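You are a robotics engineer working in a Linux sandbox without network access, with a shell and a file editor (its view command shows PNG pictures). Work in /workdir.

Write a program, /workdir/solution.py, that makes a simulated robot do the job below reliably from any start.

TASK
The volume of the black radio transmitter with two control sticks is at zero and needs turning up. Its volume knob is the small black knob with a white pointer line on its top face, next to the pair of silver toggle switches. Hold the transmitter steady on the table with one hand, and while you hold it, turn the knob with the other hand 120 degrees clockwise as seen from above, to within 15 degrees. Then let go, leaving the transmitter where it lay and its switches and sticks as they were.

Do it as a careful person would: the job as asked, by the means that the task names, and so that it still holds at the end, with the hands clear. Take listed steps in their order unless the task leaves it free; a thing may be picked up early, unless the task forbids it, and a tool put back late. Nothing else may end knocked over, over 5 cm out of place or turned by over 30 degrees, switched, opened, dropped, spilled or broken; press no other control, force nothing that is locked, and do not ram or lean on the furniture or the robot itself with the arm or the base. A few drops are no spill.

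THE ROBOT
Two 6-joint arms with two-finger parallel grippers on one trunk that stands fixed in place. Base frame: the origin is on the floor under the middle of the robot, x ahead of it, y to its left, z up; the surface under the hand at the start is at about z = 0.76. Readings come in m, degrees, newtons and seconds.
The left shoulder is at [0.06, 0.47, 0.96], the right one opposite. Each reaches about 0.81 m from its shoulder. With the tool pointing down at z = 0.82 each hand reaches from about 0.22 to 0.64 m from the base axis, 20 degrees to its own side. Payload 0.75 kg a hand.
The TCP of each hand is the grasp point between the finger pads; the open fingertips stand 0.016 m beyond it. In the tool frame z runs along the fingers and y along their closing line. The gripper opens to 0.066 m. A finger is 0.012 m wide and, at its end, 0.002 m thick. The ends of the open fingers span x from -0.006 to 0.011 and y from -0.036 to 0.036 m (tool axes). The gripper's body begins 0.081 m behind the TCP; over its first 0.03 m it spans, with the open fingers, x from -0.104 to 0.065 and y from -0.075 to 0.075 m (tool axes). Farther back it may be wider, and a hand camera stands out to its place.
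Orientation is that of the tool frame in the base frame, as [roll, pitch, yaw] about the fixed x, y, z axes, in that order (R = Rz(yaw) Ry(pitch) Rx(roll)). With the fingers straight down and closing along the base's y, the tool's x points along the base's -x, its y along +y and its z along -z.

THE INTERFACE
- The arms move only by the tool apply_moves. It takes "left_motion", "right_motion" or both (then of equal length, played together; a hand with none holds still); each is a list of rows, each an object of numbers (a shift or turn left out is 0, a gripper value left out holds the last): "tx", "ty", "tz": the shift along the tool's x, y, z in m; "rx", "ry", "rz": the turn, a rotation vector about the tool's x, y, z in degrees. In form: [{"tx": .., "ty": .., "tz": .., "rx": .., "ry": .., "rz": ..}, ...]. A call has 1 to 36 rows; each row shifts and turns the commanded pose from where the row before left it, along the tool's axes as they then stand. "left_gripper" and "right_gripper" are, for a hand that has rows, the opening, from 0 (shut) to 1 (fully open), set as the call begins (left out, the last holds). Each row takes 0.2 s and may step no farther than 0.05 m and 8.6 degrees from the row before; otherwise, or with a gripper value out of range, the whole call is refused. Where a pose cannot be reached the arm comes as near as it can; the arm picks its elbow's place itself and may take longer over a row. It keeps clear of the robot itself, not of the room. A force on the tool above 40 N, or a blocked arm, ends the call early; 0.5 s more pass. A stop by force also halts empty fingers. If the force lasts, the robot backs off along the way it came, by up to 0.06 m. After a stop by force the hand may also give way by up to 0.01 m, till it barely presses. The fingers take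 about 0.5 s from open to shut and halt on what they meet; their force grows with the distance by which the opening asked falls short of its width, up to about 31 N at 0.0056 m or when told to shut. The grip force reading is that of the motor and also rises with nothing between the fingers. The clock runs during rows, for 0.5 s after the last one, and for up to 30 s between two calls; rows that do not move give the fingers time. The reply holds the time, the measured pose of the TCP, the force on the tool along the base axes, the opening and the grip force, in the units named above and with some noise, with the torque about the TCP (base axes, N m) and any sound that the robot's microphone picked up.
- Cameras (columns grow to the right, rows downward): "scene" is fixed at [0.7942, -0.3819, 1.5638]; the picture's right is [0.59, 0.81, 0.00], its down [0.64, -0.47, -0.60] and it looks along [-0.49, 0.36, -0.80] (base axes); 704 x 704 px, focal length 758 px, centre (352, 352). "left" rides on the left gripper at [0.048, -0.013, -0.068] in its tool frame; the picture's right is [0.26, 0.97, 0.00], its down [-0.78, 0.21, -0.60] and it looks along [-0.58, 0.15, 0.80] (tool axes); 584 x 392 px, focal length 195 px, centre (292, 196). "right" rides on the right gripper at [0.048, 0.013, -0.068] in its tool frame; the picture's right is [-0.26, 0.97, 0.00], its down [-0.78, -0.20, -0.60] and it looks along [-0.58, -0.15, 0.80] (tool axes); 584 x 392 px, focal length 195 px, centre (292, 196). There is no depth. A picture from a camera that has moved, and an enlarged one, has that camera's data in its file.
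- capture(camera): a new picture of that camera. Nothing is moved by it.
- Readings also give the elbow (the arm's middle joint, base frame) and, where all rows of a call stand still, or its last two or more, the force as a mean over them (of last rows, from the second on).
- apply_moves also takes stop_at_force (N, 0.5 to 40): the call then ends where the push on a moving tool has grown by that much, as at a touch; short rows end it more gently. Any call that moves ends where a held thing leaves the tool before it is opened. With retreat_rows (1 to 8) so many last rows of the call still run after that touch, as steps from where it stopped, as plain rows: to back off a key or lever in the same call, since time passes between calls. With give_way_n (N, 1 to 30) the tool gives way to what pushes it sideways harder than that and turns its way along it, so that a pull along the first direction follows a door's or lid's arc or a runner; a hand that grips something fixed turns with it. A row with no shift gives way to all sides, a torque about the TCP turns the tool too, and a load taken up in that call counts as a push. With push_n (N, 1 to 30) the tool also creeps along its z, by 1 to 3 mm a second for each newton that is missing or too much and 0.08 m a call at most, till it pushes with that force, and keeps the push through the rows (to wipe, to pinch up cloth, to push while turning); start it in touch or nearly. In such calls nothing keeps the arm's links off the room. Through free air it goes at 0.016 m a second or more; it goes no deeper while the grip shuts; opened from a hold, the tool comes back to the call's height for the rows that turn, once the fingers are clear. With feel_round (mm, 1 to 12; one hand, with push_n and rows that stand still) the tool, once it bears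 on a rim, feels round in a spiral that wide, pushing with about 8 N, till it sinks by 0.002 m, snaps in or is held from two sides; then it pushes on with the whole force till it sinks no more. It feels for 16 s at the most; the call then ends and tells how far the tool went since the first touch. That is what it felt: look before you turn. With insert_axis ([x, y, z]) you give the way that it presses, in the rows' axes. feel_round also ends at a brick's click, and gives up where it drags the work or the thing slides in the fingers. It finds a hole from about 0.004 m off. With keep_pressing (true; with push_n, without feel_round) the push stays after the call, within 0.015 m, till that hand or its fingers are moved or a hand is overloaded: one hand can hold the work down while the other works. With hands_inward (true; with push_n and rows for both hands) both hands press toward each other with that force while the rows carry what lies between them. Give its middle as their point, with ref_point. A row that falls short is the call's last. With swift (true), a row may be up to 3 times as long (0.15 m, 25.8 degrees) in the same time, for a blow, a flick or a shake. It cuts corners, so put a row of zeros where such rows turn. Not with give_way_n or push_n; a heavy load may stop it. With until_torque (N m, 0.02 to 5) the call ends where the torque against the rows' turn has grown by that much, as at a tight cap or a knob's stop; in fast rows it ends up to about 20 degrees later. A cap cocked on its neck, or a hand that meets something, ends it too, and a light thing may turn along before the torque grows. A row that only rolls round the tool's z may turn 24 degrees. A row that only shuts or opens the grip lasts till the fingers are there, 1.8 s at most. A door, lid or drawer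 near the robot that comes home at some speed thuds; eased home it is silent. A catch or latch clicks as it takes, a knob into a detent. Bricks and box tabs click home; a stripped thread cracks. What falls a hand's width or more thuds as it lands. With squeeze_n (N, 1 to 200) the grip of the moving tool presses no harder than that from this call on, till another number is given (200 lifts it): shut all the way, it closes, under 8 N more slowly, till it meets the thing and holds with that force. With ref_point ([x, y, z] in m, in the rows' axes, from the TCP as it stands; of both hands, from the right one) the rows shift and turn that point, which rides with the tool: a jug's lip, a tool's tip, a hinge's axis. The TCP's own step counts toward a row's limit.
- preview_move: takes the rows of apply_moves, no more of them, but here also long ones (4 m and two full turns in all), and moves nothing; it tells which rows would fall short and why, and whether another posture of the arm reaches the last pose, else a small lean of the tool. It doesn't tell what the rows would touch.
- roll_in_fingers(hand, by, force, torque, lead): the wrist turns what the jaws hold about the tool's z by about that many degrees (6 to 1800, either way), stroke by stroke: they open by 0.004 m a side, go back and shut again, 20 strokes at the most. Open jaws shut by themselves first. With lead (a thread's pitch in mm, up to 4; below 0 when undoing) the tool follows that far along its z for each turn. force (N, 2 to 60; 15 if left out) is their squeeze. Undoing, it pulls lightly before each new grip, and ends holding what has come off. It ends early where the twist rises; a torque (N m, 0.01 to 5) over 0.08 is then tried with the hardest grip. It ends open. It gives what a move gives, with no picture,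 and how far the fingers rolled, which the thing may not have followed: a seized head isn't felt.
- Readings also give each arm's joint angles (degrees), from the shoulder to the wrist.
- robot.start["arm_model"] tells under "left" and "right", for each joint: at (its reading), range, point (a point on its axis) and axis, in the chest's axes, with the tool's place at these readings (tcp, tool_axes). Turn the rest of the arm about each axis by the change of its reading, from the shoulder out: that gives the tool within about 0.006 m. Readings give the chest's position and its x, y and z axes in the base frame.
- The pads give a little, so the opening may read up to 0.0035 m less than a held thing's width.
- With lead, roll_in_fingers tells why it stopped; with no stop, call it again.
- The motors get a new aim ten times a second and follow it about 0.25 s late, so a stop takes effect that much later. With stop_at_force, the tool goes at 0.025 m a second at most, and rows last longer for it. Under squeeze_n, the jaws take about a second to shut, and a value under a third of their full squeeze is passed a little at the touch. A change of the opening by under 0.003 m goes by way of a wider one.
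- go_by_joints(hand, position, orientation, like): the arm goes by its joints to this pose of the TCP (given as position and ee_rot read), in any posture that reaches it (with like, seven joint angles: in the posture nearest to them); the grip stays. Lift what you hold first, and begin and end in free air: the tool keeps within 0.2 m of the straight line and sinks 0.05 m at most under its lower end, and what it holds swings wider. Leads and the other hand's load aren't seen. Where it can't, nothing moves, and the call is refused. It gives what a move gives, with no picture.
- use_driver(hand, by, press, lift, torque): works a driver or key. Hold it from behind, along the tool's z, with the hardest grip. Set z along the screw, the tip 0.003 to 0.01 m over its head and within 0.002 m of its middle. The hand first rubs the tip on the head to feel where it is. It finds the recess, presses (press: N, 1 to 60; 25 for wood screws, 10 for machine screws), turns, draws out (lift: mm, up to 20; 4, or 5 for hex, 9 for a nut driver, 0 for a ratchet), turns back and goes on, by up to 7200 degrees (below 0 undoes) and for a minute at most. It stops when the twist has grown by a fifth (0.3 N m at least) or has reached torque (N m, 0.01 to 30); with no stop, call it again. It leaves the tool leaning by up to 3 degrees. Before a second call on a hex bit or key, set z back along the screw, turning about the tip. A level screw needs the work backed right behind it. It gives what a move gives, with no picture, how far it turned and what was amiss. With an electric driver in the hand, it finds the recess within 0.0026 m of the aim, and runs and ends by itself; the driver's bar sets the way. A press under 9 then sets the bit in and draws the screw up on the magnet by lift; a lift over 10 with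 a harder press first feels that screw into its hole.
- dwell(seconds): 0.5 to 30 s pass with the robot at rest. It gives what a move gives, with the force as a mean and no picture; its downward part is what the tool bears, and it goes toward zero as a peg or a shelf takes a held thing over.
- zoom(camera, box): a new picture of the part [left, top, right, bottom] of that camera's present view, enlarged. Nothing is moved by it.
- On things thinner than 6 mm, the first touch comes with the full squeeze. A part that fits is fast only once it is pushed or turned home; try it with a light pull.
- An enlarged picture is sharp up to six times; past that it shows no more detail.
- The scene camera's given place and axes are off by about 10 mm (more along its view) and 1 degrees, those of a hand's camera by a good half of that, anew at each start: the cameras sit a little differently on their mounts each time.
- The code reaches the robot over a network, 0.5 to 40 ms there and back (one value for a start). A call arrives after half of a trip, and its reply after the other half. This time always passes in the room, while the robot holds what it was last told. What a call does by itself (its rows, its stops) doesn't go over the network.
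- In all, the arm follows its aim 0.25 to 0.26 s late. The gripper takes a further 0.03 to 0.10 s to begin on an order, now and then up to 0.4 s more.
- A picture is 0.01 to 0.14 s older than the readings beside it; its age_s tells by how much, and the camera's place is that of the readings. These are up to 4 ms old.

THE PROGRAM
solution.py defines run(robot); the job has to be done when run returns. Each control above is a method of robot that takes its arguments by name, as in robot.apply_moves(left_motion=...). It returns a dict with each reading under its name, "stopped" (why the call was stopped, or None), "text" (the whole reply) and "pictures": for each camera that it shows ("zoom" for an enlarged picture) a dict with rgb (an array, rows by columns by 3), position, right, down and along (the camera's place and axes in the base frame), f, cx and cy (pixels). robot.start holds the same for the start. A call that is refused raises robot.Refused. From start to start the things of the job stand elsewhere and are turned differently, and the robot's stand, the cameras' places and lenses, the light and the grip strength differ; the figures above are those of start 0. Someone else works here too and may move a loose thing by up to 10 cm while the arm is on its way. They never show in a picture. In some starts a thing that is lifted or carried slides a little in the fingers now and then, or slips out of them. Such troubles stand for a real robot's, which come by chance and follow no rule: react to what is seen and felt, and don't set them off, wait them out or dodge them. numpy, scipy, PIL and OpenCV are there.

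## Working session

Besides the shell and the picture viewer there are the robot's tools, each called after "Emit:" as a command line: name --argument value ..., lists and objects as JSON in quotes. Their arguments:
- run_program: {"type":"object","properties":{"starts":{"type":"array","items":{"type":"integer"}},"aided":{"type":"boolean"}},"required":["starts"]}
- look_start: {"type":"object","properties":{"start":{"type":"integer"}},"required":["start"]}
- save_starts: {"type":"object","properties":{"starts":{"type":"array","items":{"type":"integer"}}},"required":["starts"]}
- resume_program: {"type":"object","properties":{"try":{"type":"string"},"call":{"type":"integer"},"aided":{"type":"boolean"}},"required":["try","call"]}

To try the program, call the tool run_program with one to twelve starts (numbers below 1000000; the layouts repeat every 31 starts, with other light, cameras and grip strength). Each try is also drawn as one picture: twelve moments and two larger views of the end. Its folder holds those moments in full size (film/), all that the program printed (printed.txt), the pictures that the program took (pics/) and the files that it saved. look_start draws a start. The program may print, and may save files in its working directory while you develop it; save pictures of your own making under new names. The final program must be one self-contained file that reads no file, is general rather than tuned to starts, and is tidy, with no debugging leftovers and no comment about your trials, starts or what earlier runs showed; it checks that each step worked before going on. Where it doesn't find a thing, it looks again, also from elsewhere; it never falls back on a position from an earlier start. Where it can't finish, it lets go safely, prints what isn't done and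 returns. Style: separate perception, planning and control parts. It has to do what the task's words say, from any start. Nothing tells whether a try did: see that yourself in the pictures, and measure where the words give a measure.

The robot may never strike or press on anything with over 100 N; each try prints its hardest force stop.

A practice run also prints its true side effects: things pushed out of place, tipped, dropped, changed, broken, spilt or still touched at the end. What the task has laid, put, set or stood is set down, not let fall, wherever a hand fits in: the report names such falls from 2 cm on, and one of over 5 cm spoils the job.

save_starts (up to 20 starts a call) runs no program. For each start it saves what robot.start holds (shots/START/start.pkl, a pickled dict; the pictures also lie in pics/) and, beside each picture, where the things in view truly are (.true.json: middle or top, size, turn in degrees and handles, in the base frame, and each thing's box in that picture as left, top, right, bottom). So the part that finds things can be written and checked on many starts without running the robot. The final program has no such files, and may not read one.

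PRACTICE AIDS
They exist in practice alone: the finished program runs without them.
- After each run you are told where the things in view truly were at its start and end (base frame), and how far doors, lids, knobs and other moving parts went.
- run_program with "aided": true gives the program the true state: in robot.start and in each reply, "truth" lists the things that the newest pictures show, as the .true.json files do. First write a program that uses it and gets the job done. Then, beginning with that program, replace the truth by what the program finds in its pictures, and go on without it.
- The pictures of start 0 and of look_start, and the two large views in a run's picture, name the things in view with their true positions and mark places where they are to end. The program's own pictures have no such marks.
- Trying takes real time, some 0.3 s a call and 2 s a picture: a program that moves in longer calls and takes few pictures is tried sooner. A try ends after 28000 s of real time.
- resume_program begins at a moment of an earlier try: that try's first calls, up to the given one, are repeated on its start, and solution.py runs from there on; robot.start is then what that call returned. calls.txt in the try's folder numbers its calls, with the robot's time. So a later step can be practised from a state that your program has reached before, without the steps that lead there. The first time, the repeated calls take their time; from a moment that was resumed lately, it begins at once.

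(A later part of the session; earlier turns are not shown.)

Emit:
run_program --starts '[5011,5012,5013,5014,5015,5016,5017,5018,5019,5020]'

```text
start 5011: the program ran to its end; ended at 128 s after 76 calls; force stops 0; side effects: none; picture: runs/041_start5011/film.png
truly, at the start (base frame, m): radio transmitter middle [0.435, 0.026, 0.786], turned 84.0 degrees; transmitter volume knob middle [0.354, -0.009, 0.815], turned to 0.0 degrees (shut 0.0, open 240.0); transmitter backlight switch middle [0.371, 0.092, 0.82], turned to -22.0 degrees (shut -22.0, open 22.0); pitch stick middle [0.416, 0.089, 0.83], turned to 0.0 degrees (shut 0.0, open 25.0); roll gimbal middle [0.416, 0.089, 0.811], turned to -0.0 degrees (shut 0.0, open 25.0); transmitter mode switch middle [0.36, -0.031, 0.82], turned to -22.0 degrees (shut -22.0, open 22.0); transmitter arm switch middle [0.345, -0.023, 0.82], turned to -22.0 degrees (shut -22.0, open 22.0); throttle stick middle [0.413, -0.03, 0.828], turned to -25.0 degrees (shut -25.0, open 25.0); yaw gimbal middle [0.404, -0.029, 0.811], turned to 0.0 degrees (shut 0.0, open 25.0); transmitter power button middle [0.46, 0.043, 0.816], slid to -0.0 (shut 0.0, open 0.001); transmitter bind button middle [0.459, 0.029, 0.816], slid to -0.0 (shut 0.0, open 0.001); transmitter beeper button middle [0.457, 0.015, 0.816], slid to -0.0 (shut 0.0, open 0.001); transmitter calibrate button middle [0.456, 0.002, 0.816], slid to -0.0 (shut 0.0, open 0.001); blue battery plug middle [0.538, -0.334, 0.764], turned -6.0 degrees; blue flight battery middle [0.575, -0.39, 0.777], turned -96.0 degrees; blue battery minus lead middle [0.538, -0.433, 0.764]
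truly, at the end (base frame, m): radio transmitter middle [0.435, 0.025, 0.786], turned 84.0 degrees; transmitter volume knob middle [0.354, -0.011, 0.815], turned to 120.6 degrees (shut 0.0, open 240.0); throttle stick middle [0.413, -0.031, 0.828], turned to -25.0 degrees (shut -25.0, open 25.0); pitch stick middle [0.415, 0.088, 0.83], turned to -0.0 degrees (shut 0.0, open 25.0); transmitter mode switch middle [0.36, -0.033, 0.82], turned to -22.0 degrees (shut -22.0, open 22.0); transmitter backlight switch middle [0.371, 0.09, 0.82], turned to -22.0 degrees (shut -22.0, open 22.0); transmitter arm switch middle [0.345, -0.025, 0.82], turned to -22.0 degrees (shut -22.0, open 22.0); yaw gimbal middle [0.404, -0.03, 0.811], turned to -0.0 degrees (shut 0.0, open 25.0); roll gimbal middle [0.415, 0.088, 0.811], turned to -0.0 degrees (shut 0.0, open 25.0); transmitter calibrate button middle [0.456, 0.001, 0.816], slid to -0.0 (shut 0.0, open 0.001); transmitter beeper button middle [0.457, 0.014, 0.816], slid to -0.0 (shut 0.0, open 0.001); transmitter power button middle [0.46, 0.042, 0.816], slid to -0.0 (shut 0.0, open 0.001); blue battery plug middle [0.538, -0.334, 0.764], turned -6.0 degrees; transmitter bind button middle [0.458, 0.028, 0.816], slid to -0.0 (shut 0.0, open 0.001); blue flight battery middle [0.575, -0.39, 0.777], turned -96.0 degrees; blue battery minus lead middle [0.538, -0.433, 0.764]
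truly, parts that move: transmitter volume knob turns from 0 (shut) to 240 (open) degrees: 0 at the start, 0 to 120.6 on the way, 120.6 at the end; transmitter backlight switch turns from -22 (shut) to 22 (open) degrees: -22 at the start, -22 to -22 on the way, -22 at the end; pitch stick turns from 0 (shut) to 25 (open) degrees: 0 at the start, 0 to 0 on the way, -0 at the end; roll gimbal turns from 0 (shut) to 25 (open) degrees: -0 at the start, -0 to -0 on the way, -0 at the end; transmitter mode switch turns from -22 (shut) to 22 (open) degrees: -22 at the start, -22 to -22 on the way, -22 at the end; transmitter arm switch turns from -22 (shut) to 22 (open) degrees: -22 at the start, -22 to -22 on the way, -22 at the end; throttle stick turns from -25 (shut) to 25 (open) degrees: -25 at the start, -25 to -25 on the way, -25 at the end; yaw gimbal turns from 0 (shut) to 25 (open) degrees: 0 at the start, 0 to 0 on the way, -0 at the end
Done: the knob is turned 120 degrees clockwise and the hands are clear.

start 5012: the program ran to its end; ended at 141 s after 94 calls; force stops 0; side effects: none; picture: runs/041_start5012/film.png
truly, at the start (base frame, m): radio transmitter middle [0.541, 0.024, 0.786], turned 70.0 degrees; transmitter volume knob middle [0.453, 0.009, 0.815], turned to 0.0 degrees (shut 0.0, open 240.0); transmitter arm switch middle [0.441, -0.002, 0.82], turned to -22.0 degrees (shut -22.0, open 22.0); transmitter mode switch middle [0.454, -0.013, 0.82], turned to -22.0 degrees (shut -22.0, open 22.0); throttle stick middle [0.505, -0.025, 0.828], turned to -25.0 degrees (shut -25.0, open 25.0); yaw gimbal middle [0.497, -0.022, 0.811], turned to 0.0 degrees (shut 0.0, open 25.0); transmitter calibrate button middle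 [0.555, -0.005, 0.816], slid to -0.0 (shut 0.0, open 0.001); transmitter beeper button middle [0.56, 0.008, 0.816], slid to -0.0 (shut 0.0, open 0.001); transmitter bind button middle [0.564, 0.021, 0.816], slid to -0.0 (shut 0.0, open 0.001); transmitter backlight switch middle [0.494, 0.103, 0.82], turned to -22.0 degrees (shut -22.0, open 22.0); pitch stick middle [0.537, 0.09, 0.83], turned to 0.0 degrees (shut 0.0, open 25.0); transmitter power button middle [0.569, 0.034, 0.816], slid to -0.0 (shut 0.0, open 0.001); roll gimbal middle [0.537, 0.09, 0.811], turned to -0.0 degrees (shut 0.0, open 25.0)
truly, at the end (base frame, m): radio transmitter middle [0.54, 0.025, 0.786], turned 70.0 degrees; transmitter volume knob middle [0.452, 0.01, 0.815], turned to 115.8 degrees (shut 0.0, open 240.0); transmitter backlight switch middle [0.494, 0.104, 0.82], turned to -22.0 degrees (shut -22.0, open 22.0); pitch stick middle [0.537, 0.09, 0.83], turned to -0.0 degrees (shut 0.0, open 25.0); roll gimbal middle [0.537, 0.09, 0.811], turned to 0.0 degrees (shut 0.0, open 25.0); throttle stick middle [0.504, -0.024, 0.828], turned to -25.0 degrees (shut -25.0, open 25.0); yaw gimbal middle [0.496, -0.021, 0.811], turned to -0.0 degrees (shut 0.0, open 25.0); transmitter mode switch middle [0.453, -0.012, 0.82], turned to -22.0 degrees (shut -22.0, open 22.0); transmitter calibrate button middle [0.554, -0.004, 0.816], slid to -0.0 (shut 0.0, open 0.001); transmitter arm switch middle [0.44, -0.001, 0.82], turned to -22.0 degrees (shut -22.0, open 22.0); transmitter power button middle [0.568, 0.034, 0.816], slid to -0.0 (shut 0.0, open 0.001); transmitter beeper button middle [0.559, 0.009, 0.816], slid to -0.0 (shut 0.0, open 0.001); transmitter bind button middle [0.563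, 0.022, 0.816], slid to -0.0 (shut 0.0, open 0.001); blue battery plug middle [0.738, -0.334, 0.764], turned -6.0 degrees; blue flight battery middle [0.775, -0.39, 0.777], turned -96.0 degrees; blue battery minus lead middle [0.738, -0.433, 0.764]
truly, parts that move: transmitter volume knob turns from 0 (shut) to 240 (open) degrees: 0 at the start, 0 to 123.1 on the way, 115.8 at the end; transmitter arm switch turns from -22 (shut) to 22 (open) degrees: -22 at the start, -22 to -22 on the way, -22 at the end; transmitter mode switch turns from -22 (shut) to 22 (open) degrees: -22 at the start, -22 to -22 on the way, -22 at the end; throttle stick turns from -25 (shut) to 25 (open) degrees: -25 at the start, -25 to -25 on the way, -25 at the end; yaw gimbal turns from 0 (shut) to 25 (open) degrees: 0 at the start, 0 to 0 on the way, -0 at the end; transmitter calibrate button slides from 0 (shut) to 1 (open) mm: -0 at the start, -0 to -0 on the way, -0 at the end; transmitter beeper button slides from 0 (shut) to 1 (open) mm: -0 at the start, -0 to -0 on the way, -0 at the end; transmitter bind button slides from 0 (shut) to 1 (open) mm: -0 at the start, -0 to -0 on the way, -0 at the end
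Done: the knob is turned 117 degrees clockwise and the hands are clear.

start 5013: the program ran to its end; ended at 134 s after 91 calls; force stops 0; side effects: none; picture: runs/041_start5013/film.png
truly, at the start (base frame, m): radio transmitter middle [0.566, 0.039, 0.786], turned 125.0 degrees; transmitter volume knob middle [0.529, -0.041, 0.815], turned to 0.0 degrees (shut 0.0, open 240.0); transmitter backlight switch middle [0.475, 0.046, 0.82], turned to -22.0 degrees (shut -22.0, open 22.0); pitch stick middle [0.511, 0.073, 0.83], turned to 0.0 degrees (shut 0.0, open 25.0); transmitter arm switch middle [0.531, -0.058, 0.82], turned to -22.0 degrees (shut -22.0, open 22.0); roll gimbal middle [0.511, 0.073, 0.811], turned to -0.0 degrees (shut 0.0, open 25.0); transmitter mode switch middle [0.548, -0.054, 0.82], turned to -22.0 degrees (shut -22.0, open 22.0); transmitter power button middle [0.574, 0.068, 0.816], slid to -0.0 (shut 0.0, open 0.001); throttle stick middle [0.587, -0.018, 0.828], turned to -25.0 degrees (shut -25.0, open 25.0); yaw gimbal middle [0.579, -0.023, 0.811], turned to 0.0 degrees (shut 0.0, open 25.0); transmitter bind button middle [0.582, 0.057, 0.816], slid to -0.0 (shut 0.0, open 0.001); transmitter beeper button middle [0.59, 0.045, 0.816], slid to -0.0 (shut 0.0, open 0.001); transmitter calibrate button middle [0.598, 0.034, 0.816], slid to -0.0 (shut 0.0, open 0.001)
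truly, at the end (base frame, m): radio transmitter middle [0.567, 0.038, 0.786], turned 125.0 degrees; transmitter volume knob middle [0.529, -0.042, 0.815], turned to 118.4 degrees (shut 0.0, open 240.0); transmitter arm switch middle [0.531, -0.058, 0.82], turned to -22.0 degrees (shut -22.0, open 22.0); transmitter mode switch middle [0.548, -0.054, 0.82], turned to -22.0 degrees (shut -22.0, open 22.0); pitch stick middle [0.511, 0.073, 0.83], turned to -0.0 degrees (shut 0.0, open 25.0); throttle stick middle [0.587, -0.019, 0.828], turned to -25.0 degrees (shut -25.0, open 25.0); roll gimbal middle [0.511, 0.073, 0.811], turned to 0.0 degrees (shut 0.0, open 25.0); yaw gimbal middle [0.579, -0.024, 0.811], turned to 0.0 degrees (shut 0.0, open 25.0); transmitter power button middle [0.575, 0.067, 0.816], slid to -0.0 (shut 0.0, open 0.001); transmitter bind button middle [0.583, 0.056, 0.816], slid to -0.0 (shut 0.0, open 0.001); transmitter backlight switch middle [0.476, 0.046, 0.82], turned to -22.0 degrees (shut -22.0, open 22.0); transmitter beeper button middle [0.591, 0.045, 0.816], slid to -0.0 (shut 0.0, open 0.001); blue battery plug middle [0.588, -0.384, 0.764], turned -6.0 degrees; front right motor middle [0.787, 0.427, 0.97], turned to -0.0 degrees (shut 0.0, open 360.0); transmitter calibrate button middle [0.599, 0.033, 0.816], slid to -0.0 (shut 0.0, open 0.001); blue flight battery middle [0.625, -0.44, 0.777], turned -96.0 degrees
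truly, parts that move: transmitter volume knob turns from 0 (shut) to 240 (open) degrees: 0 at the start, 0 to 124 on the way, 118.4 at the end; transmitter backlight switch turns from -22 (shut) to 22 (open) degrees: -22 at the start, -22 to -22 on the way, -22 at the end; pitch stick turns from 0 (shut) to 25 (open) degrees: 0 at the start, 0 to 0 on the way, -0 at the end; transmitter arm switch turns from -22 (shut) to 22 (open) degrees: -22 at the start, -22 to -22 on the way, -22 at the end; roll gimbal turns from 0 (shut) to 25 (open) degrees: -0 at the start, -0 to -0 on the way, 0 at the end; transmitter mode switch turns from -22 (shut) to 22 (open) degrees: -22 at the start, -22 to -22 on the way, -22 at the end; transmitter power button slides from 0 (shut) to 1 (open) mm: -0 at the start, -0 to -0 on the way, -0 at the end; throttle stick turns from -25 (shut) to 25 (open) degrees: -25 at the start, -25 to -25 on the way, -25 at the end
Done: the knob is turned 117 degrees clockwise and the hands are clear.

start 5014: the program ran to its end; ended at 117 s after 77 calls; force stops 0; side effects: none; picture: runs/041_start5014/film.png
truly, at the start (base frame, m): radio transmitter middle [0.429, -0.052, 0.786], turned 148.0 degrees; transmitter volume knob middle [0.426, -0.14, 0.815], turned to 0.0 degrees (shut 0.0, open 240.0); pitch stick middle [0.364, -0.042, 0.83], turned to 0.0 degrees (shut 0.0, open 25.0); transmitter backlight switch middle [0.343, -0.081, 0.82], turned to -22.0 degrees (shut -22.0, open 22.0); roll gimbal middle [0.364, -0.042, 0.811], turned to -0.0 degrees (shut 0.0, open 25.0); transmitter power button middle [0.425, -0.022, 0.816], slid to -0.0 (shut 0.0, open 0.001); transmitter bind button middle [0.437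, -0.029, 0.816], slid to -0.0 (shut 0.0, open 0.001); transmitter beeper button middle [0.449, -0.037, 0.816], slid to -0.0 (shut 0.0, open 0.001); transmitter calibrate button middle [0.46, -0.044, 0.816], slid to -0.0 (shut 0.0, open 0.001); throttle stick middle [0.47, -0.096, 0.828], turned to -25.0 degrees (shut -25.0, open 25.0); blue battery plug middle [0.538, -0.434, 0.764], turned -6.0 degrees; yaw gimbal middle [0.465, -0.104, 0.811], turned to 0.0 degrees (shut 0.0, open 25.0); transmitter arm switch middle [0.435, -0.154, 0.82], turned to -22.0 degrees (shut -22.0, open 22.0); transmitter mode switch middle [0.449, -0.144, 0.82], turned to -22.0 degrees (shut -22.0, open 22.0); blue flight battery middle [0.575, -0.49, 0.777], turned -96.0 degrees; blue battery minus lead middle [0.538, -0.533, 0.764]
truly, at the end (base frame, m): radio transmitter middle [0.43, -0.051, 0.786], turned 149.0 degrees; transmitter volume knob middle [0.429, -0.14, 0.815], turned to 120.2 degrees (shut 0.0, open 240.0); transmitter arm switch middle [0.437, -0.153, 0.82], turned to -22.0 degrees (shut -22.0, open 22.0); transmitter mode switch middle [0.451, -0.143, 0.82], turned to -22.0 degrees (shut -22.0, open 22.0); throttle stick middle [0.472, -0.095, 0.828], turned to -25.0 degrees (shut -25.0, open 25.0); yaw gimbal middle [0.467, -0.103, 0.811], turned to 0.0 degrees (shut 0.0, open 25.0); transmitter power button middle [0.426, -0.021, 0.816], slid to -0.0 (shut 0.0, open 0.001); transmitter backlight switch middle [0.344, -0.082, 0.82], turned to -22.0 degrees (shut -22.0, open 22.0); transmitter bind button middle [0.437, -0.028, 0.816], slid to -0.0 (shut 0.0, open 0.001); pitch stick middle [0.365, -0.042, 0.83], turned to 0.0 degrees (shut 0.0, open 25.0);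 transmitter beeper button middle [0.449, -0.035, 0.816], slid to -0.0 (shut 0.0, open 0.001); roll gimbal middle [0.365, -0.042, 0.811], turned to 0.0 degrees (shut 0.0, open 25.0); transmitter calibrate button middle [0.461, -0.042, 0.816], slid to -0.0 (shut 0.0, open 0.001); blue battery plug middle [0.538, -0.434, 0.764], turned -6.0 degrees; blue flight battery middle [0.575, -0.49, 0.777], turned -96.0 degrees; front right motor middle [0.737, 0.377, 0.97], turned to -0.0 degrees (shut 0.0, open 360.0)
truly, parts that move: transmitter volume knob turns from 0 (shut) to 240 (open) degrees: 0 at the start, 0 to 120.2 on the way, 120.2 at the end; pitch stick turns from 0 (shut) to 25 (open) degrees: 0 at the start, 0 to 0 on the way, 0 at the end; transmitter backlight switch turns from -22 (shut) to 22 (open) degrees: -22 at the start, -22 to -22 on the way, -22 at the end; roll gimbal turns from 0 (shut) to 25 (open) degrees: -0 at the start, -0 to -0 on the way, 0 at the end; transmitter power button slides from 0 (shut) to 1 (open) mm: -0 at the start, -0 to -0 on the way, -0 at the end; transmitter bind button slides from 0 (shut) to 1 (open) mm: -0 at the start, -0 to -0 on the way, -0 at the end; transmitter beeper button slides from 0 (shut) to 1 (open) mm: -0 at the start, -0 to -0 on the way, -0 at the end; transmitter calibrate button slides from 0 (shut) to 1 (open) mm: -0 at the start, -0 to -0 on the way, -0 at the end
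Done: the knob is turned 120 degrees clockwise and the hands are clear.

start 5015: the program ran to its end; ended at 129 s after 84 calls; force stops 0; side effects: none; picture: runs/041_start5015/film.png
truly, at the start (base frame, m): radio transmitter middle [0.571, -0.027, 0.786], turned 19.0 degrees; transmitter volume knob middle [0.505, 0.031, 0.815], turned to 0.0 degrees (shut 0.0, open 240.0); transmitter arm switch middle [0.489, 0.033, 0.82], turned to -22.0 degrees (shut -22.0, open 22.0); transmitter mode switch middle [0.488, 0.016, 0.82], turned to -22.0 degrees (shut -22.0, open 22.0); throttle stick middle [0.511, -0.031, 0.828], turned to -25.0 degrees (shut -25.0, open 25.0); yaw gimbal middle [0.508, -0.022, 0.811], turned to 0.0 degrees (shut 0.0, open 25.0); transmitter calibrate button middle [0.558, -0.057, 0.816], slid to -0.0 (shut 0.0, open 0.001); transmitter backlight switch middle [0.604, 0.058, 0.82], turned to -22.0 degrees (shut -22.0, open 22.0); transmitter beeper button middle [0.571, -0.052, 0.816], slid to -0.0 (shut 0.0, open 0.001); transmitter bind button middle [0.584, -0.048, 0.816], slid to -0.0 (shut 0.0, open 0.001); pitch stick middle [0.62, 0.016, 0.83], turned to 0.0 degrees (shut 0.0, open 25.0); transmitter power button middle [0.597, -0.043, 0.816], slid to -0.0 (shut 0.0, open 0.001); roll gimbal middle [0.62, 0.016, 0.811], turned to -0.0 degrees (shut 0.0, open 25.0)
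truly, at the end (base frame, m): radio transmitter middle [0.569, -0.023, 0.786], turned 21.0 degrees; transmitter volume knob middle [0.501, 0.033, 0.815], turned to 120.9 degrees (shut 0.0, open 240.0); transmitter arm switch middle [0.485, 0.035, 0.82], turned to -22.0 degrees (shut -22.0, open 22.0); transmitter backlight switch middle [0.599, 0.063, 0.82], turned to -22.0 degrees (shut -22.0, open 22.0); transmitter mode switch middle [0.484, 0.018, 0.82], turned to -22.0 degrees (shut -22.0, open 22.0); front right motor middle [0.737, 0.377, 0.97], turned to -0.0 degrees (shut 0.0, open 360.0); transmitter calibrate button middle [0.556, -0.053, 0.816], slid to -0.0 (shut 0.0, open 0.001); throttle stick middle [0.509, -0.029, 0.828], turned to -25.0 degrees (shut -25.0, open 25.0); pitch stick middle [0.616, 0.022, 0.83], turned to -0.0 degrees (shut 0.0, open 25.0); transmitter beeper button middle [0.569, -0.048, 0.816], slid to -0.0 (shut 0.0, open 0.001); transmitter bind button middle [0.582, -0.043, 0.816], slid to -0.0 (shut 0.0, open 0.001); roll gimbal middle [0.616, 0.022, 0.811], turned to 0.0 degrees (shut 0.0, open 25.0); blue battery plug middle [0.538, -0.434, 0.764], turned -6.0 degrees; yaw gimbal middle [0.506, -0.02, 0.811], turned to 0.0 degrees (shut 0.0, open 25.0); transmitter power button middle [0.595, -0.038, 0.816], slid to -0.0 (shut 0.0, open 0.001); blue flight battery middle [0.575, -0.49, 0.777], turned -96.0 degrees
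truly, parts that move: transmitter volume knob turns from 0 (shut) to 240 (open) degrees: 0 at the start, 0 to 120.9 on the way, 120.9 at the end; transmitter arm switch turns from -22 (shut) to 22 (open) degrees: -22 at the start, -22 to -22 on the way, -22 at the end; transmitter mode switch turns from -22 (shut) to 22 (open) degrees: -22 at the start, -22 to -22 on the way, -22 at the end; throttle stick turns from -25 (shut) to 25 (open) degrees: -25 at the start, -25 to -25 on the way, -25 at the end; yaw gimbal turns from 0 (shut) to 25 (open) degrees: 0 at the start, 0 to 0 on the way, 0 at the end; transmitter calibrate button slides from 0 (shut) to 1 (open) mm: -0 at the start, -0 to -0 on the way, -0 at the end; transmitter backlight switch turns from -22 (shut) to 22 (open) degrees: -22 at the start, -22 to -22 on the way, -22 at the end; transmitter beeper button slides from 0 (shut) to 1 (open) mm: -0 at the start, -0 to -0 on the way, -0 at the end
Done: the knob is turned 121 degrees clockwise and the hands are clear.

start 5016: the program ran to its end; ended at 123 s after 74 calls; force stops 0; side effects: none; picture: runs/041_start5016/film.png
truly, at the start (base frame, m): radio transmitter middle [0.523, 0.02, 0.786], turned 43.0 degrees; transmitter volume knob middle [0.438, 0.045, 0.815], turned to 0.0 degrees (shut 0.0, open 240.0); transmitter arm switch middle [0.422, 0.041, 0.82], turned to -22.0 degrees (shut -22.0, open 22.0); transmitter mode switch middle [0.429, 0.025, 0.82], turned to -22.0 degrees (shut -22.0, open 22.0); throttle stick middle [0.469, -0.009, 0.828], turned to -25.0 degrees (shut -25.0, open 25.0); yaw gimbal middle [0.463, -0.002, 0.811], turned to 0.0 degrees (shut 0.0, open 25.0); transmitter backlight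 switch middle [0.517, 0.111, 0.82], turned to -22.0 degrees (shut -22.0, open 22.0); pitch stick middle [0.549, 0.08, 0.83], turned to 0.0 degrees (shut 0.0, open 25.0); transmitter calibrate button middle [0.523, -0.012, 0.816], slid to -0.0 (shut 0.0, open 0.001); roll gimbal middle [0.549, 0.08, 0.811], turned to -0.0 degrees (shut 0.0, open 25.0); transmitter beeper button middle [0.533, -0.003, 0.816], slid to -0.0 (shut 0.0, open 0.001); transmitter bind button middle [0.543, 0.007, 0.816], slid to -0.0 (shut 0.0, open 0.001); transmitter power button middle [0.553, 0.016, 0.816], slid to -0.0 (shut 0.0, open 0.001)
truly, at the end (base frame, m): radio transmitter middle [0.522, 0.019, 0.786], turned 44.0 degrees; transmitter volume knob middle [0.437, 0.045, 0.815], turned to 120.9 degrees (shut 0.0, open 240.0); transmitter backlight switch middle [0.516, 0.11, 0.82], turned to -22.0 degrees (shut -22.0, open 22.0); throttle stick middle [0.469, -0.009, 0.828], turned to -25.0 degrees (shut -25.0, open 25.0); front right motor middle [0.737, 0.327, 0.97], turned to -0.0 degrees (shut 0.0, open 360.0); transmitter calibrate button middle [0.522, -0.013, 0.816], slid to -0.0 (shut 0.0, open 0.001); pitch stick middle [0.548, 0.079, 0.83], turned to 0.0 degrees (shut 0.0, open 25.0); yaw gimbal middle [0.462, -0.003, 0.811], turned to -0.0 degrees (shut 0.0, open 25.0); transmitter beeper button middle [0.532, -0.003, 0.816], slid to -0.0 (shut 0.0, open 0.001); roll gimbal middle [0.548, 0.079, 0.811], turned to -0.0 degrees (shut 0.0, open 25.0); transmitter bind button middle [0.542, 0.006, 0.816], slid to -0.0 (shut 0.0, open 0.001); transmitter mode switch middle [0.428, 0.024, 0.82], turned to -22.0 degrees (shut -22.0, open 22.0); transmitter power button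 middle [0.552, 0.016, 0.816], slid to -0.0 (shut 0.0, open 0.001); transmitter arm switch middle [0.421, 0.04, 0.82], turned to -22.0 degrees (shut -22.0, open 22.0); second goggles side strap middle [0.648, 0.511, 0.777]; blue battery plug middle [0.538, -0.484, 0.764], turned -6.0 degrees
truly, parts that move: transmitter volume knob turns from 0 (shut) to 240 (open) degrees: 0 at the start, 0 to 120.9 on the way, 120.9 at the end; transmitter arm switch turns from -22 (shut) to 22 (open) degrees: -22 at the start, -22 to -22 on the way, -22 at the end; transmitter mode switch turns from -22 (shut) to 22 (open) degrees: -22 at the start, -22 to -22 on the way, -22 at the end; throttle stick turns from -25 (shut) to 25 (open) degrees: -25 at the start, -25 to -25 on the way, -25 at the end; yaw gimbal turns from 0 (shut) to 25 (open) degrees: 0 at the start, 0 to 0 on the way, -0 at the end; transmitter backlight switch turns from -22 (shut) to 22 (open) degrees: -22 at the start, -22 to -22 on the way, -22 at the end; pitch stick turns from 0 (shut) to 25 (open) degrees: 0 at the start, 0 to 0 on the way, 0 at the end; transmitter calibrate button slides from 0 (shut) to 1 (open) mm: -0 at the start, -0 to -0 on the way, -0 at the end
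Done: the knob is turned 120 degrees clockwise and the hands are clear.

start 5017: the program ran to its end; ended at 130 s after 79 calls; force stops 0; side effects: none; picture: runs/041_start5017/film.png
truly, at the start (base frame, m): radio transmitter middle [0.467, 0.215, 0.786], turned 69.0 degrees; transmitter volume knob middle [0.38, 0.202, 0.815], turned to 0.0 degrees (shut 0.0, open 240.0); blue battery plug middle [0.538, -0.434, 0.764], turned -6.0 degrees; pitch stick middle [0.466, 0.28, 0.83], turned to 0.0 degrees (shut 0.0, open 25.0); blue battery plus lead middle [0.535, -0.539, 0.764]; blue battery minus lead middle [0.538, -0.533, 0.764]; blue flight battery middle [0.575, -0.49, 0.777], turned -96.0 degrees; roll gimbal middle [0.466, 0.28, 0.811], turned to -0.0 degrees (shut 0.0, open 25.0); transmitter power button middle [0.496, 0.224, 0.816], slid to -0.0 (shut 0.0, open 0.001); green battery plug middle [0.635, -0.452, 0.764], turned 2.0 degrees; transmitter bind button middle [0.491, 0.211, 0.816], slid to -0.0 (shut 0.0, open 0.001); throttle stick middle [0.431, 0.166, 0.828], turned to -25.0 degrees (shut -25.0, open 25.0); transmitter beeper button middle [0.486, 0.198, 0.816], slid to -0.0 (shut 0.0, open 0.001); transmitter calibrate button middle [0.481, 0.186, 0.816], slid to -0.0 (shut 0.0, open 0.001); yaw gimbal middle [0.422, 0.17, 0.811], turned to 0.0 degrees (shut 0.0, open 25.0); green battery plus lead middle [0.648, -0.556, 0.764]
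truly, at the end (base frame, m): radio transmitter middle [0.469, 0.216, 0.786], turned 70.0 degrees; transmitter volume knob middle [0.381, 0.201, 0.815], turned to 119.7 degrees (shut 0.0, open 240.0); pitch stick middle [0.466, 0.281, 0.83], turned to -0.0 degrees (shut 0.0, open 25.0); transmitter backlight switch middle [0.423, 0.295, 0.82], turned to -22.0 degrees (shut -22.0, open 22.0); roll gimbal middle [0.466, 0.281, 0.811], turned to -0.0 degrees (shut 0.0, open 25.0); throttle stick middle [0.433, 0.167, 0.828], turned to -25.0 degrees (shut -25.0, open 25.0); transmitter power button middle [0.497, 0.226, 0.816], slid to -0.0 (shut 0.0, open 0.001); transmitter arm switch middle [0.369, 0.19, 0.82], turned to -22.0 degrees (shut -22.0, open 22.0); transmitter bind button middle [0.492, 0.213, 0.816], slid to -0.0 (shut 0.0, open 0.001); transmitter mode switch middle [0.382, 0.179, 0.82], turned to -22.0 degrees (shut -22.0, open 22.0); transmitter beeper button middle [0.487, 0.2, 0.816], slid to -0.0 (shut 0.0, open 0.001); transmitter calibrate button middle [0.483, 0.187, 0.816], slid to -0.0 (shut 0.0, open 0.001); yaw gimbal middle [0.425, 0.17, 0.811], turned to -0.0 degrees (shut 0.0, open 25.0); front right motor middle [0.737, 0.377, 0.97], turned to -0.0 degrees (shut 0.0, open 360.0); blue battery plug middle [0.538, -0.434, 0.764], turned -6.0 degrees; blue flight battery middle [0.575, -0.49, 0.777], turned -96.0 degrees
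truly, parts that move: transmitter volume knob turns from 0 (shut) to 240 (open) degrees: 0 at the start, 0 to 119.7 on the way, 119.7 at the end; pitch stick turns from 0 (shut) to 25 (open) degrees: 0 at the start, 0 to 0 on the way, -0 at the end; roll gimbal turns from 0 (shut) to 25 (open) degrees: -0 at the start, -0 to -0 on the way, -0 at the end; transmitter power button slides from 0 (shut) to 1 (open) mm: -0 at the start, -0 to -0 on the way, -0 at the end; transmitter bind button slides from 0 (shut) to 1 (open) mm: -0 at the start, -0 to -0 on the way, -0 at the end; throttle stick turns from -25 (shut) to 25 (open) degrees: -25 at the start, -25 to -25 on the way, -25 at the end; transmitter beeper button slides from 0 (shut) to 1 (open) mm: -0 at the start, -0 to -0 on the way, -0 at the end; transmitter calibrate button slides from 0 (shut) to 1 (open) mm: -0 at the start, -0 to -0 on the way, -0 at the end
Done: the knob is turned 120 degrees clockwise and the hands are clear.

start 5018: the program ran to its end; ended at 131 s after 81 calls; force stops 0; side effects: none; picture: runs/041_start5018/film.png
truly, at the start (base frame, m): radio transmitter middle [0.586, -0.028, 0.786], turned 92.0 degrees; transmitter volume knob middle [0.511, -0.075, 0.815], turned to 0.0 degrees (shut 0.0, open 240.0); transmitter backlight switch middle [0.514, 0.028, 0.82], turned to -22.0 degrees (shut -22.0, open 22.0); transmitter arm switch middle [0.504, -0.09, 0.82], turned to -22.0 degrees (shut -22.0, open 22.0); transmitter mode switch middle [0.521, -0.095, 0.82], turned to -22.0 degrees (shut -22.0, open 22.0); pitch stick middle [0.559, 0.031, 0.83], turned to 0.0 degrees (shut 0.0, open 25.0); roll gimbal middle [0.559, 0.031, 0.811],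 turned to -0.0 degrees (shut 0.0, open 25.0); throttle stick middle [0.572, -0.087, 0.828], turned to -25.0 degrees (shut -25.0, open 25.0); yaw gimbal middle [0.563, -0.087, 0.811], turned to 0.0 degrees (shut 0.0, open 25.0); transmitter power button middle [0.609, -0.008, 0.816], slid to -0.0 (shut 0.0, open 0.001); transmitter bind button middle [0.609, -0.022, 0.816], slid to -0.0 (shut 0.0, open 0.001); transmitter beeper button middle [0.61, -0.036, 0.816], slid to -0.0 (shut 0.0, open 0.001); transmitter calibrate button middle [0.611, -0.049, 0.816], slid to -0.0 (shut 0.0, open 0.001)
truly, at the end (base frame, m): radio transmitter middle [0.583, -0.024, 0.786], turned 97.0 degrees; transmitter volume knob middle [0.512, -0.076, 0.815], turned to 122.3 degrees (shut 0.0, open 240.0); front right motor middle [0.737, 0.277, 0.97], turned to -0.0 degrees (shut 0.0, open 360.0); transmitter mode switch middle [0.522, -0.096, 0.82], turned to -22.0 degrees (shut -22.0, open 22.0); transmitter arm switch middle [0.506, -0.092, 0.82], turned to -22.0 degrees (shut -22.0, open 22.0); pitch stick middle [0.551, 0.033, 0.83], turned to -0.0 degrees (shut 0.0, open 25.0); throttle stick middle [0.573, -0.084, 0.828], turned to -25.0 degrees (shut -25.0, open 25.0); transmitter backlight switch middle [0.506, 0.026, 0.82], turned to -22.0 degrees (shut -22.0, open 22.0); roll gimbal middle [0.551, 0.033, 0.811], turned to -0.0 degrees (shut 0.0, open 25.0); yaw gimbal middle [0.564, -0.085, 0.811], turned to -0.0 degrees (shut 0.0, open 25.0); transmitter power button middle [0.604, -0.002, 0.816], slid to -0.0 (shut 0.0, open 0.001); transmitter calibrate button middle [0.609, -0.043, 0.816], slid to -0.0 (shut 0.0, open 0.001); transmitter bind button middle [0.605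, -0.016, 0.816], slid to -0.0 (shut 0.0, open 0.001); transmitter beeper button middle [0.607, -0.03, 0.816], slid to -0.0 (shut 0.0, open 0.001); camera power button middle [0.731, 0.473, 0.906], slid to -0.0 (shut 0.0, open 0.001); second goggles side strap middle [0.647, 0.461, 0.777]
truly, parts that move: transmitter volume knob turns from 0 (shut) to 240 (open) degrees: 0 at the start, 0 to 122.3 on the way, 122.3 at the end; transmitter backlight switch turns from -22 (shut) to 22 (open) degrees: -22 at the start, -22 to -22 on the way, -22 at the end; transmitter arm switch turns from -22 (shut) to 22 (open) degrees: -22 at the start, -22 to -22 on the way, -22 at the end; transmitter mode switch turns from -22 (shut) to 22 (open) degrees: -22 at the start, -22 to -22 on the way, -22 at the end; pitch stick turns from 0 (shut) to 25 (open) degrees: 0 at the start, 0 to 0 on the way, -0 at the end; roll gimbal turns from 0 (shut) to 25 (open) degrees: -0 at the start, -0 to -0 on the way, -0 at the end; throttle stick turns from -25 (shut) to 25 (open) degrees: -25 at the start, -25 to -25 on the way, -25 at the end; yaw gimbal turns from 0 (shut) to 25 (open) degrees: 0 at the start, 0 to 0 on the way, -0 at the end
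Done: the knob is turned 122 degrees clockwise and the hands are clear.

start 5019: the program ran to its end; ended at 126 s after 75 calls; force stops 0; side effects: none; picture: runs/041_start5019/film.png
truly, at the start (base frame, m): radio transmitter middle [0.409, -0.015, 0.786], turned 22.0 degrees; transmitter volume knob middle [0.339, 0.04, 0.815], turned to 0.0 degrees (shut 0.0, open 240.0); throttle stick middle [0.348, -0.022, 0.828], turned to -25.0 degrees (shut -25.0, open 25.0); transmitter calibrate button middle [0.397, -0.045, 0.816], slid to -0.0 (shut 0.0, open 0.001); transmitter beeper button middle [0.409, -0.04, 0.816], slid to -0.0 (shut 0.0, open 0.001); yaw gimbal middle [0.345, -0.013, 0.811], turned to 0.0 degrees (shut 0.0, open 25.0); transmitter bind button middle [0.422, -0.035, 0.816], slid to -0.0 (shut 0.0, open 0.001); transmitter power button middle [0.435, -0.029, 0.816], slid to -0.0 (shut 0.0, open 0.001); transmitter mode switch middle [0.323, 0.024, 0.82], turned to -22.0 degrees (shut -22.0, open 22.0); transmitter arm switch middle [0.323, 0.042, 0.82], turned to -22.0 degrees (shut -22.0, open 22.0); pitch stick middle [0.455, 0.031, 0.83], turned to 0.0 degrees (shut 0.0, open 25.0); roll gimbal middle [0.455, 0.031, 0.811], turned to -0.0 degrees (shut 0.0, open 25.0); transmitter backlight switch middle [0.437, 0.072, 0.82], turned to -22.0 degrees (shut -22.0, open 22.0); front right motor middle [0.737, 0.177, 0.97], turned to -0.0 degrees (shut 0.0, open 360.0)
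truly, at the end (base frame, m): radio transmitter middle [0.41, -0.016, 0.786], turned 22.0 degrees; transmitter volume knob middle [0.34, 0.039, 0.815], turned to 120.5 degrees (shut 0.0, open 240.0); transmitter backlight switch middle [0.438, 0.072, 0.82], turned to -22.0 degrees (shut -22.0, open 22.0); transmitter arm switch middle [0.324, 0.04, 0.82], turned to -22.0 degrees (shut -22.0, open 22.0); transmitter mode switch middle [0.324, 0.023, 0.82], turned to -22.0 degrees (shut -22.0, open 22.0); transmitter calibrate button middle [0.399, -0.046, 0.816], slid to -0.0 (shut 0.0, open 0.001); throttle stick middle [0.35, -0.023, 0.828], turned to -25.0 degrees (shut -25.0, open 25.0); transmitter beeper button middle [0.411, -0.04, 0.816], slid to -0.0 (shut 0.0, open 0.001); pitch stick middle [0.456, 0.031, 0.83], turned to 0.0 degrees (shut 0.0, open 25.0); transmitter bind button middle [0.424, -0.035, 0.816], slid to -0.0 (shut 0.0, open 0.001); roll gimbal middle [0.456, 0.031, 0.811], turned to -0.0 degrees (shut 0.0, open 25.0); transmitter power button middle [0.437, -0.03, 0.816], slid to -0.0 (shut 0.0, open 0.001); yaw gimbal middle [0.347, -0.014, 0.811], turned to 0.0 degrees (shut 0.0, open 25.0); front right motor middle [0.737, 0.177, 0.97], turned to -0.0 degrees (shut 0.0, open 360.0); second goggles side strap middle [0.647, 0.361, 0.777]; goggles head pad middle [0.603, 0.44, 0.763], turned -80.0 degrees
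truly, parts that move: transmitter volume knob turns from 0 (shut) to 240 (open) degrees: 0 at the start, 0 to 120.5 on the way, 120.5 at the end; throttle stick turns from -25 (shut) to 25 (open) degrees: -25 at the start, -25 to -25 on the way, -25 at the end; transmitter calibrate button slides from 0 (shut) to 1 (open) mm: -0 at the start, -0 to -0 on the way, -0 at the end; transmitter beeper button slides from 0 (shut) to 1 (open) mm: -0 at the start, -0 to -0 on the way, -0 at the end; yaw gimbal turns from 0 (shut) to 25 (open) degrees: 0 at the start, 0 to 0 on the way, 0 at the end; transmitter bind button slides from 0 (shut) to 1 (open) mm: -0 at the start, -0 to -0 on the way, -0 at the end; transmitter power button slides from 0 (shut) to 1 (open) mm: -0 at the start, -0 to -0 on the way, -0 at the end; transmitter mode switch turns from -22 (shut) to 22 (open) degrees: -22 at the start, -22 to -22 on the way, -22 at the end
Done: the knob is turned 121 degrees clockwise and the hands are clear.

start 5020: the program ran to its end; ended at 117 s after 78 calls; force stops 0; side effects: none; picture: runs/041_start5020/film.png
truly, at the start (base frame, m): radio transmitter middle [0.448, 0.048, 0.786], turned 134.0 degrees; transmitter volume knob middle [0.424, -0.037, 0.815], turned to 0.0 degrees (shut 0.0, open 240.0); pitch stick middle [0.388, 0.073, 0.83], turned to 0.0 degrees (shut 0.0, open 25.0); transmitter backlight switch middle [0.357, 0.041, 0.82], turned to -22.0 degrees (shut -22.0, open 22.0); roll gimbal middle [0.388, 0.073, 0.811], turned to -0.0 degrees (shut 0.0, open 25.0); transmitter power button middle [0.451, 0.078, 0.816], slid to -0.0 (shut 0.0, open 0.001); transmitter bind button middle [0.461, 0.068, 0.816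], slid to -0.0 (shut 0.0, open 0.001); transmitter arm switch middle [0.428, -0.053, 0.82], turned to -22.0 degrees (shut -22.0, open 22.0); transmitter beeper button middle [0.471, 0.058, 0.816], slid to -0.0 (shut 0.0, open 0.001); transmitter mode switch middle [0.444, -0.046, 0.82], turned to -22.0 degrees (shut -22.0, open 22.0); transmitter calibrate button middle [0.48, 0.048, 0.816], slid to -0.0 (shut 0.0, open 0.001); throttle stick middle [0.477, -0.005, 0.828], turned to -25.0 degrees (shut -25.0, open 25.0); yaw gimbal middle [0.47, -0.011, 0.811], turned to 0.0 degrees (shut 0.0, open 25.0)
truly, at the end (base frame, m): radio transmitter middle [0.448, 0.047, 0.786], turned 134.0 degrees; transmitter volume knob middle [0.423, -0.038, 0.815], turned to 122.7 degrees (shut 0.0, open 240.0); transmitter arm switch middle [0.427, -0.054, 0.82], turned to -22.0 degrees (shut -22.0, open 22.0); transmitter mode switch middle [0.443, -0.047, 0.82], turned to -22.0 degrees (shut -22.0, open 22.0); throttle stick middle [0.476, -0.007, 0.828], turned to -25.0 degrees (shut -25.0, open 25.0); yaw gimbal middle [0.47, -0.013, 0.811], turned to 0.0 degrees (shut 0.0, open 25.0); pitch stick middle [0.388, 0.073, 0.83], turned to -0.0 degrees (shut 0.0, open 25.0); transmitter power button middle [0.452, 0.077, 0.816], slid to -0.0 (shut 0.0, open 0.001); roll gimbal middle [0.388, 0.073, 0.811], turned to 0.0 degrees (shut 0.0, open 25.0); transmitter backlight switch middle [0.357, 0.041, 0.82], turned to -22.0 degrees (shut -22.0, open 22.0); transmitter bind button middle [0.461, 0.067, 0.816], slid to -0.0 (shut 0.0, open 0.001); transmitter beeper button middle [0.471, 0.057, 0.816], slid to -0.0 (shut 0.0, open 0.001); transmitter calibrate button middle [0.48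, 0.047, 0.816], slid to -0.0 (shut 0.0, open 0.001); front right motor middle [0.737, 0.327, 0.97], turned to -0.0 degrees (shut 0.0, open 360.0); blue battery plug middle [0.538, -0.484, 0.764], turned -6.0 degrees; second goggles side strap middle [0.647, 0.511, 0.777]
truly, parts that move: transmitter volume knob turns from 0 (shut) to 240 (open) degrees: 0 at the start, 0 to 122.7 on the way, 122.7 at the end; pitch stick turns from 0 (shut) to 25 (open) degrees: 0 at the start, 0 to 0 on the way, -0 at the end; transmitter backlight switch turns from -22 (shut) to 22 (open) degrees: -22 at the start, -22 to -22 on the way, -22 at the end; roll gimbal turns from 0 (shut) to 25 (open) degrees: -0 at the start, -0 to -0 on the way, 0 at the end; transmitter power button slides from 0 (shut) to 1 (open) mm: -0 at the start, -0 to -0 on the way, -0 at the end; transmitter bind button slides from 0 (shut) to 1 (open) mm: -0 at the start, -0 to -0 on the way, -0 at the end; transmitter arm switch turns from -22 (shut) to 22 (open) degrees: -22 at the start, -22 to -22 on the way, -22 at the end; transmitter beeper button slides from 0 (shut) to 1 (open) mm: -0 at the start, -0 to -0 on the way, -0 at the end
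Done: the knob is turned 122 degrees clockwise and the hands are clear.
```

View /workdir/runs/041_start5018/film.png

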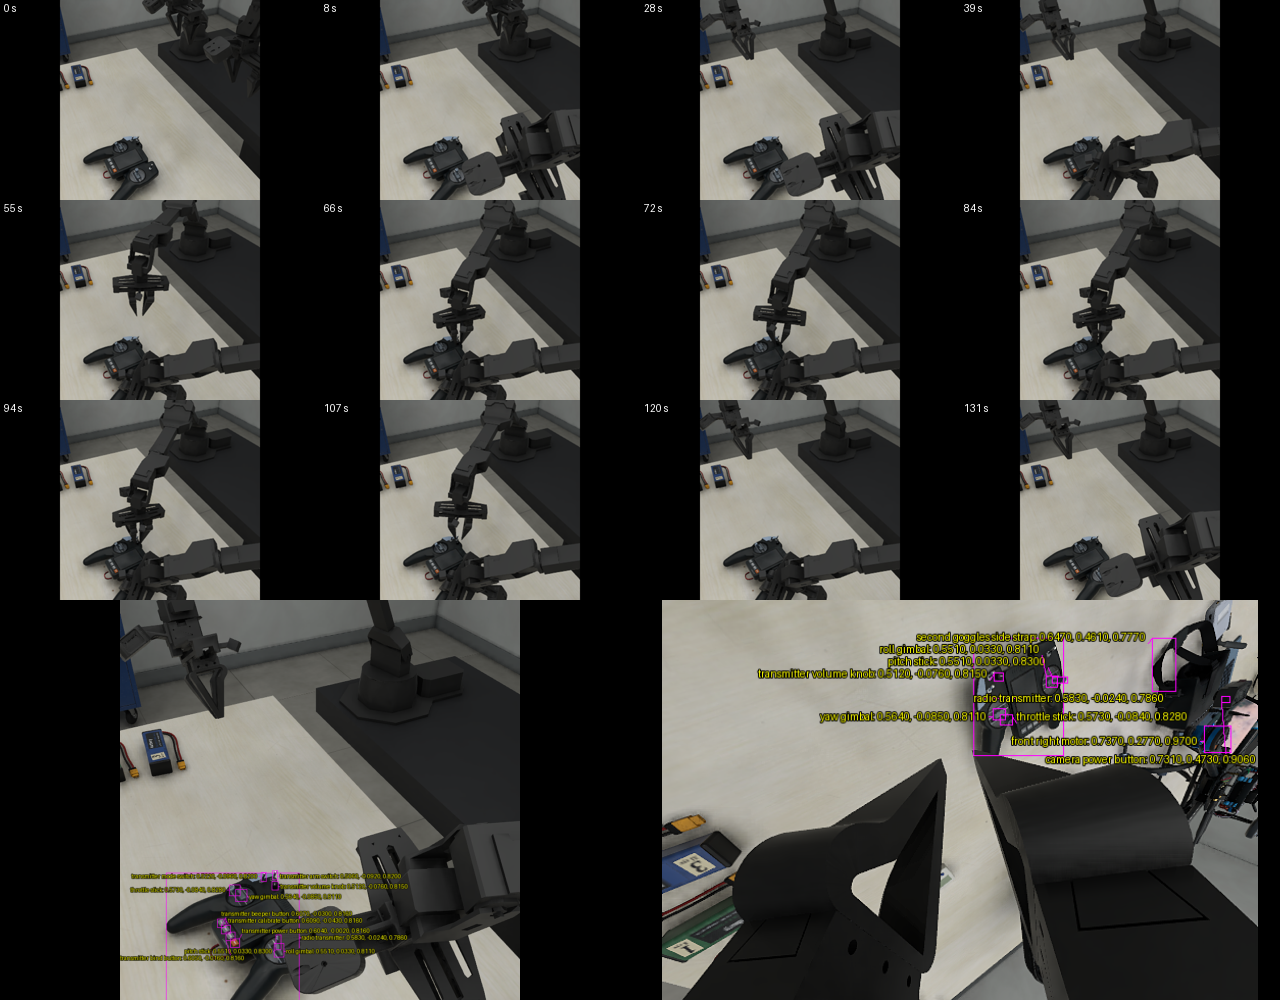

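```bash
cd /workdir && cat runs/041_start5018/calls.txt | cut -c1-220 | head -100; ls runs/041_start5018 runs/041_start5018/pics | head -80
```

```text
1 1.2 s apply_moves
2 1.2 s zoom
3 2.7 s apply_moves
4 2.8 s zoom
5 3.0 s capture
6 8.1 s go_by_joints
7 9.5 s go_by_joints
8 9.5 s capture
9 11.3 s zoom
10 13.3 s capture
11 15.1 s zoom
12 28.3 s apply_moves
13 34.2 s apply_moves
14 34.2 s zoom
15 39.2 s apply_moves
16 39.2 s zoom
17 41.6 s apply_moves
18 41.6 s zoom
19 43.0 s apply_moves
20 45.0 s apply_moves
21 46.5 s apply_moves
22 48.2 s apply_moves
23 49.8 s apply_moves
24 54.8 s apply_moves
25 54.8 s zoom
26 60.4 s apply_moves
27 60.5 s zoom
28 62.7 s apply_moves
29 62.7 s zoom
30 64.7 s apply_moves
31 64.8 s zoom
32 66.2 s apply_moves
33 66.3 s zoom
34 68.5 s apply_moves
35 69.2 s apply_moves
36 70.5 s apply_moves
37 71.8 s apply_moves
38 71.8 s zoom
39 73.7 s apply_moves
40 73.7 s zoom
41 76.2 s apply_moves
42 76.9 s apply_moves
43 78.2 s apply_moves
44 79.5 s apply_moves
45 79.5 s zoom
46 81.3 s apply_moves
47 81.3 s zoom
48 83.7 s apply_moves
49 84.4 s apply_moves
50 85.8 s apply_moves
51 86.9 s apply_moves
52 86.9 s zoom
53 88.8 s apply_moves
54 88.8 s zoom
55 90.5 s apply_moves
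56 91.8 s apply_moves
57 93.2 s apply_moves
58 94.5 s apply_moves
59 95.8 s apply_moves
60 95.8 s zoom
61 97.6 s apply_moves
62 98.9 s apply_moves
63 99.0 s zoom
64 101.4 s apply_moves
65 102.1 s apply_moves
66 103.5 s apply_moves
67 104.8 s apply_moves
68 104.8 s zoom
69 107.0 s apply_moves
70 107.0 s zoom
71 108.8 s apply_moves
72 110.0 s apply_moves
73 111.7 s apply_moves
74 113.4 s apply_moves
75 118.4 s apply_moves
76 119.7 s apply_moves
77 120.8 s apply_moves
78 123.3 s apply_moves
79 125.5 s apply_moves
80 131.4 s apply_moves
81 131.4 s zoom
runs/041_start5018:
calls.txt
film
film.png
pics
printed.txt
solution.py

runs/041_start5018/pics:
000_left.json
000_left.png
000_right.json
000_right.png
000_scene.json
000_scene.png
002_zoom.json
002_zoom.png
004_zoom.json
004_zoom.png
005_scene.json
005_scene.png
009_left.json
009_left.png
010_zoom.json
010_zoom.png
011_right.json
011_right.png
013_zoom.json
013_zoom.png
018_zoom.json
018_zoom.png
020_zoom.json
020_zoom.png
023_zoom.json
023_zoom.png
032_zoom.json
032_zoom.png
035_zoom.json
035_zoom.png
037_zoom.json
037_zoom.png
039_zoom.json
039_zoom.png
042_zoom.json
042_zoom.png
048_zoom.json
048_zoom.png
050_zoom.json
050_zoom.png
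056_zoom.json
056_zoom.png
058_zoom.json
058_zoom.png
064_zoom.json
064_zoom.png
067_zoom.json
067_zoom.png
074_zoom.json
074_zoom.png
077_zoom.json
077_zoom.png
083_zoom.json
083_zoom.png
086_zoom.json
086_zoom.png
100_zoom.json
100_zoom.png
```

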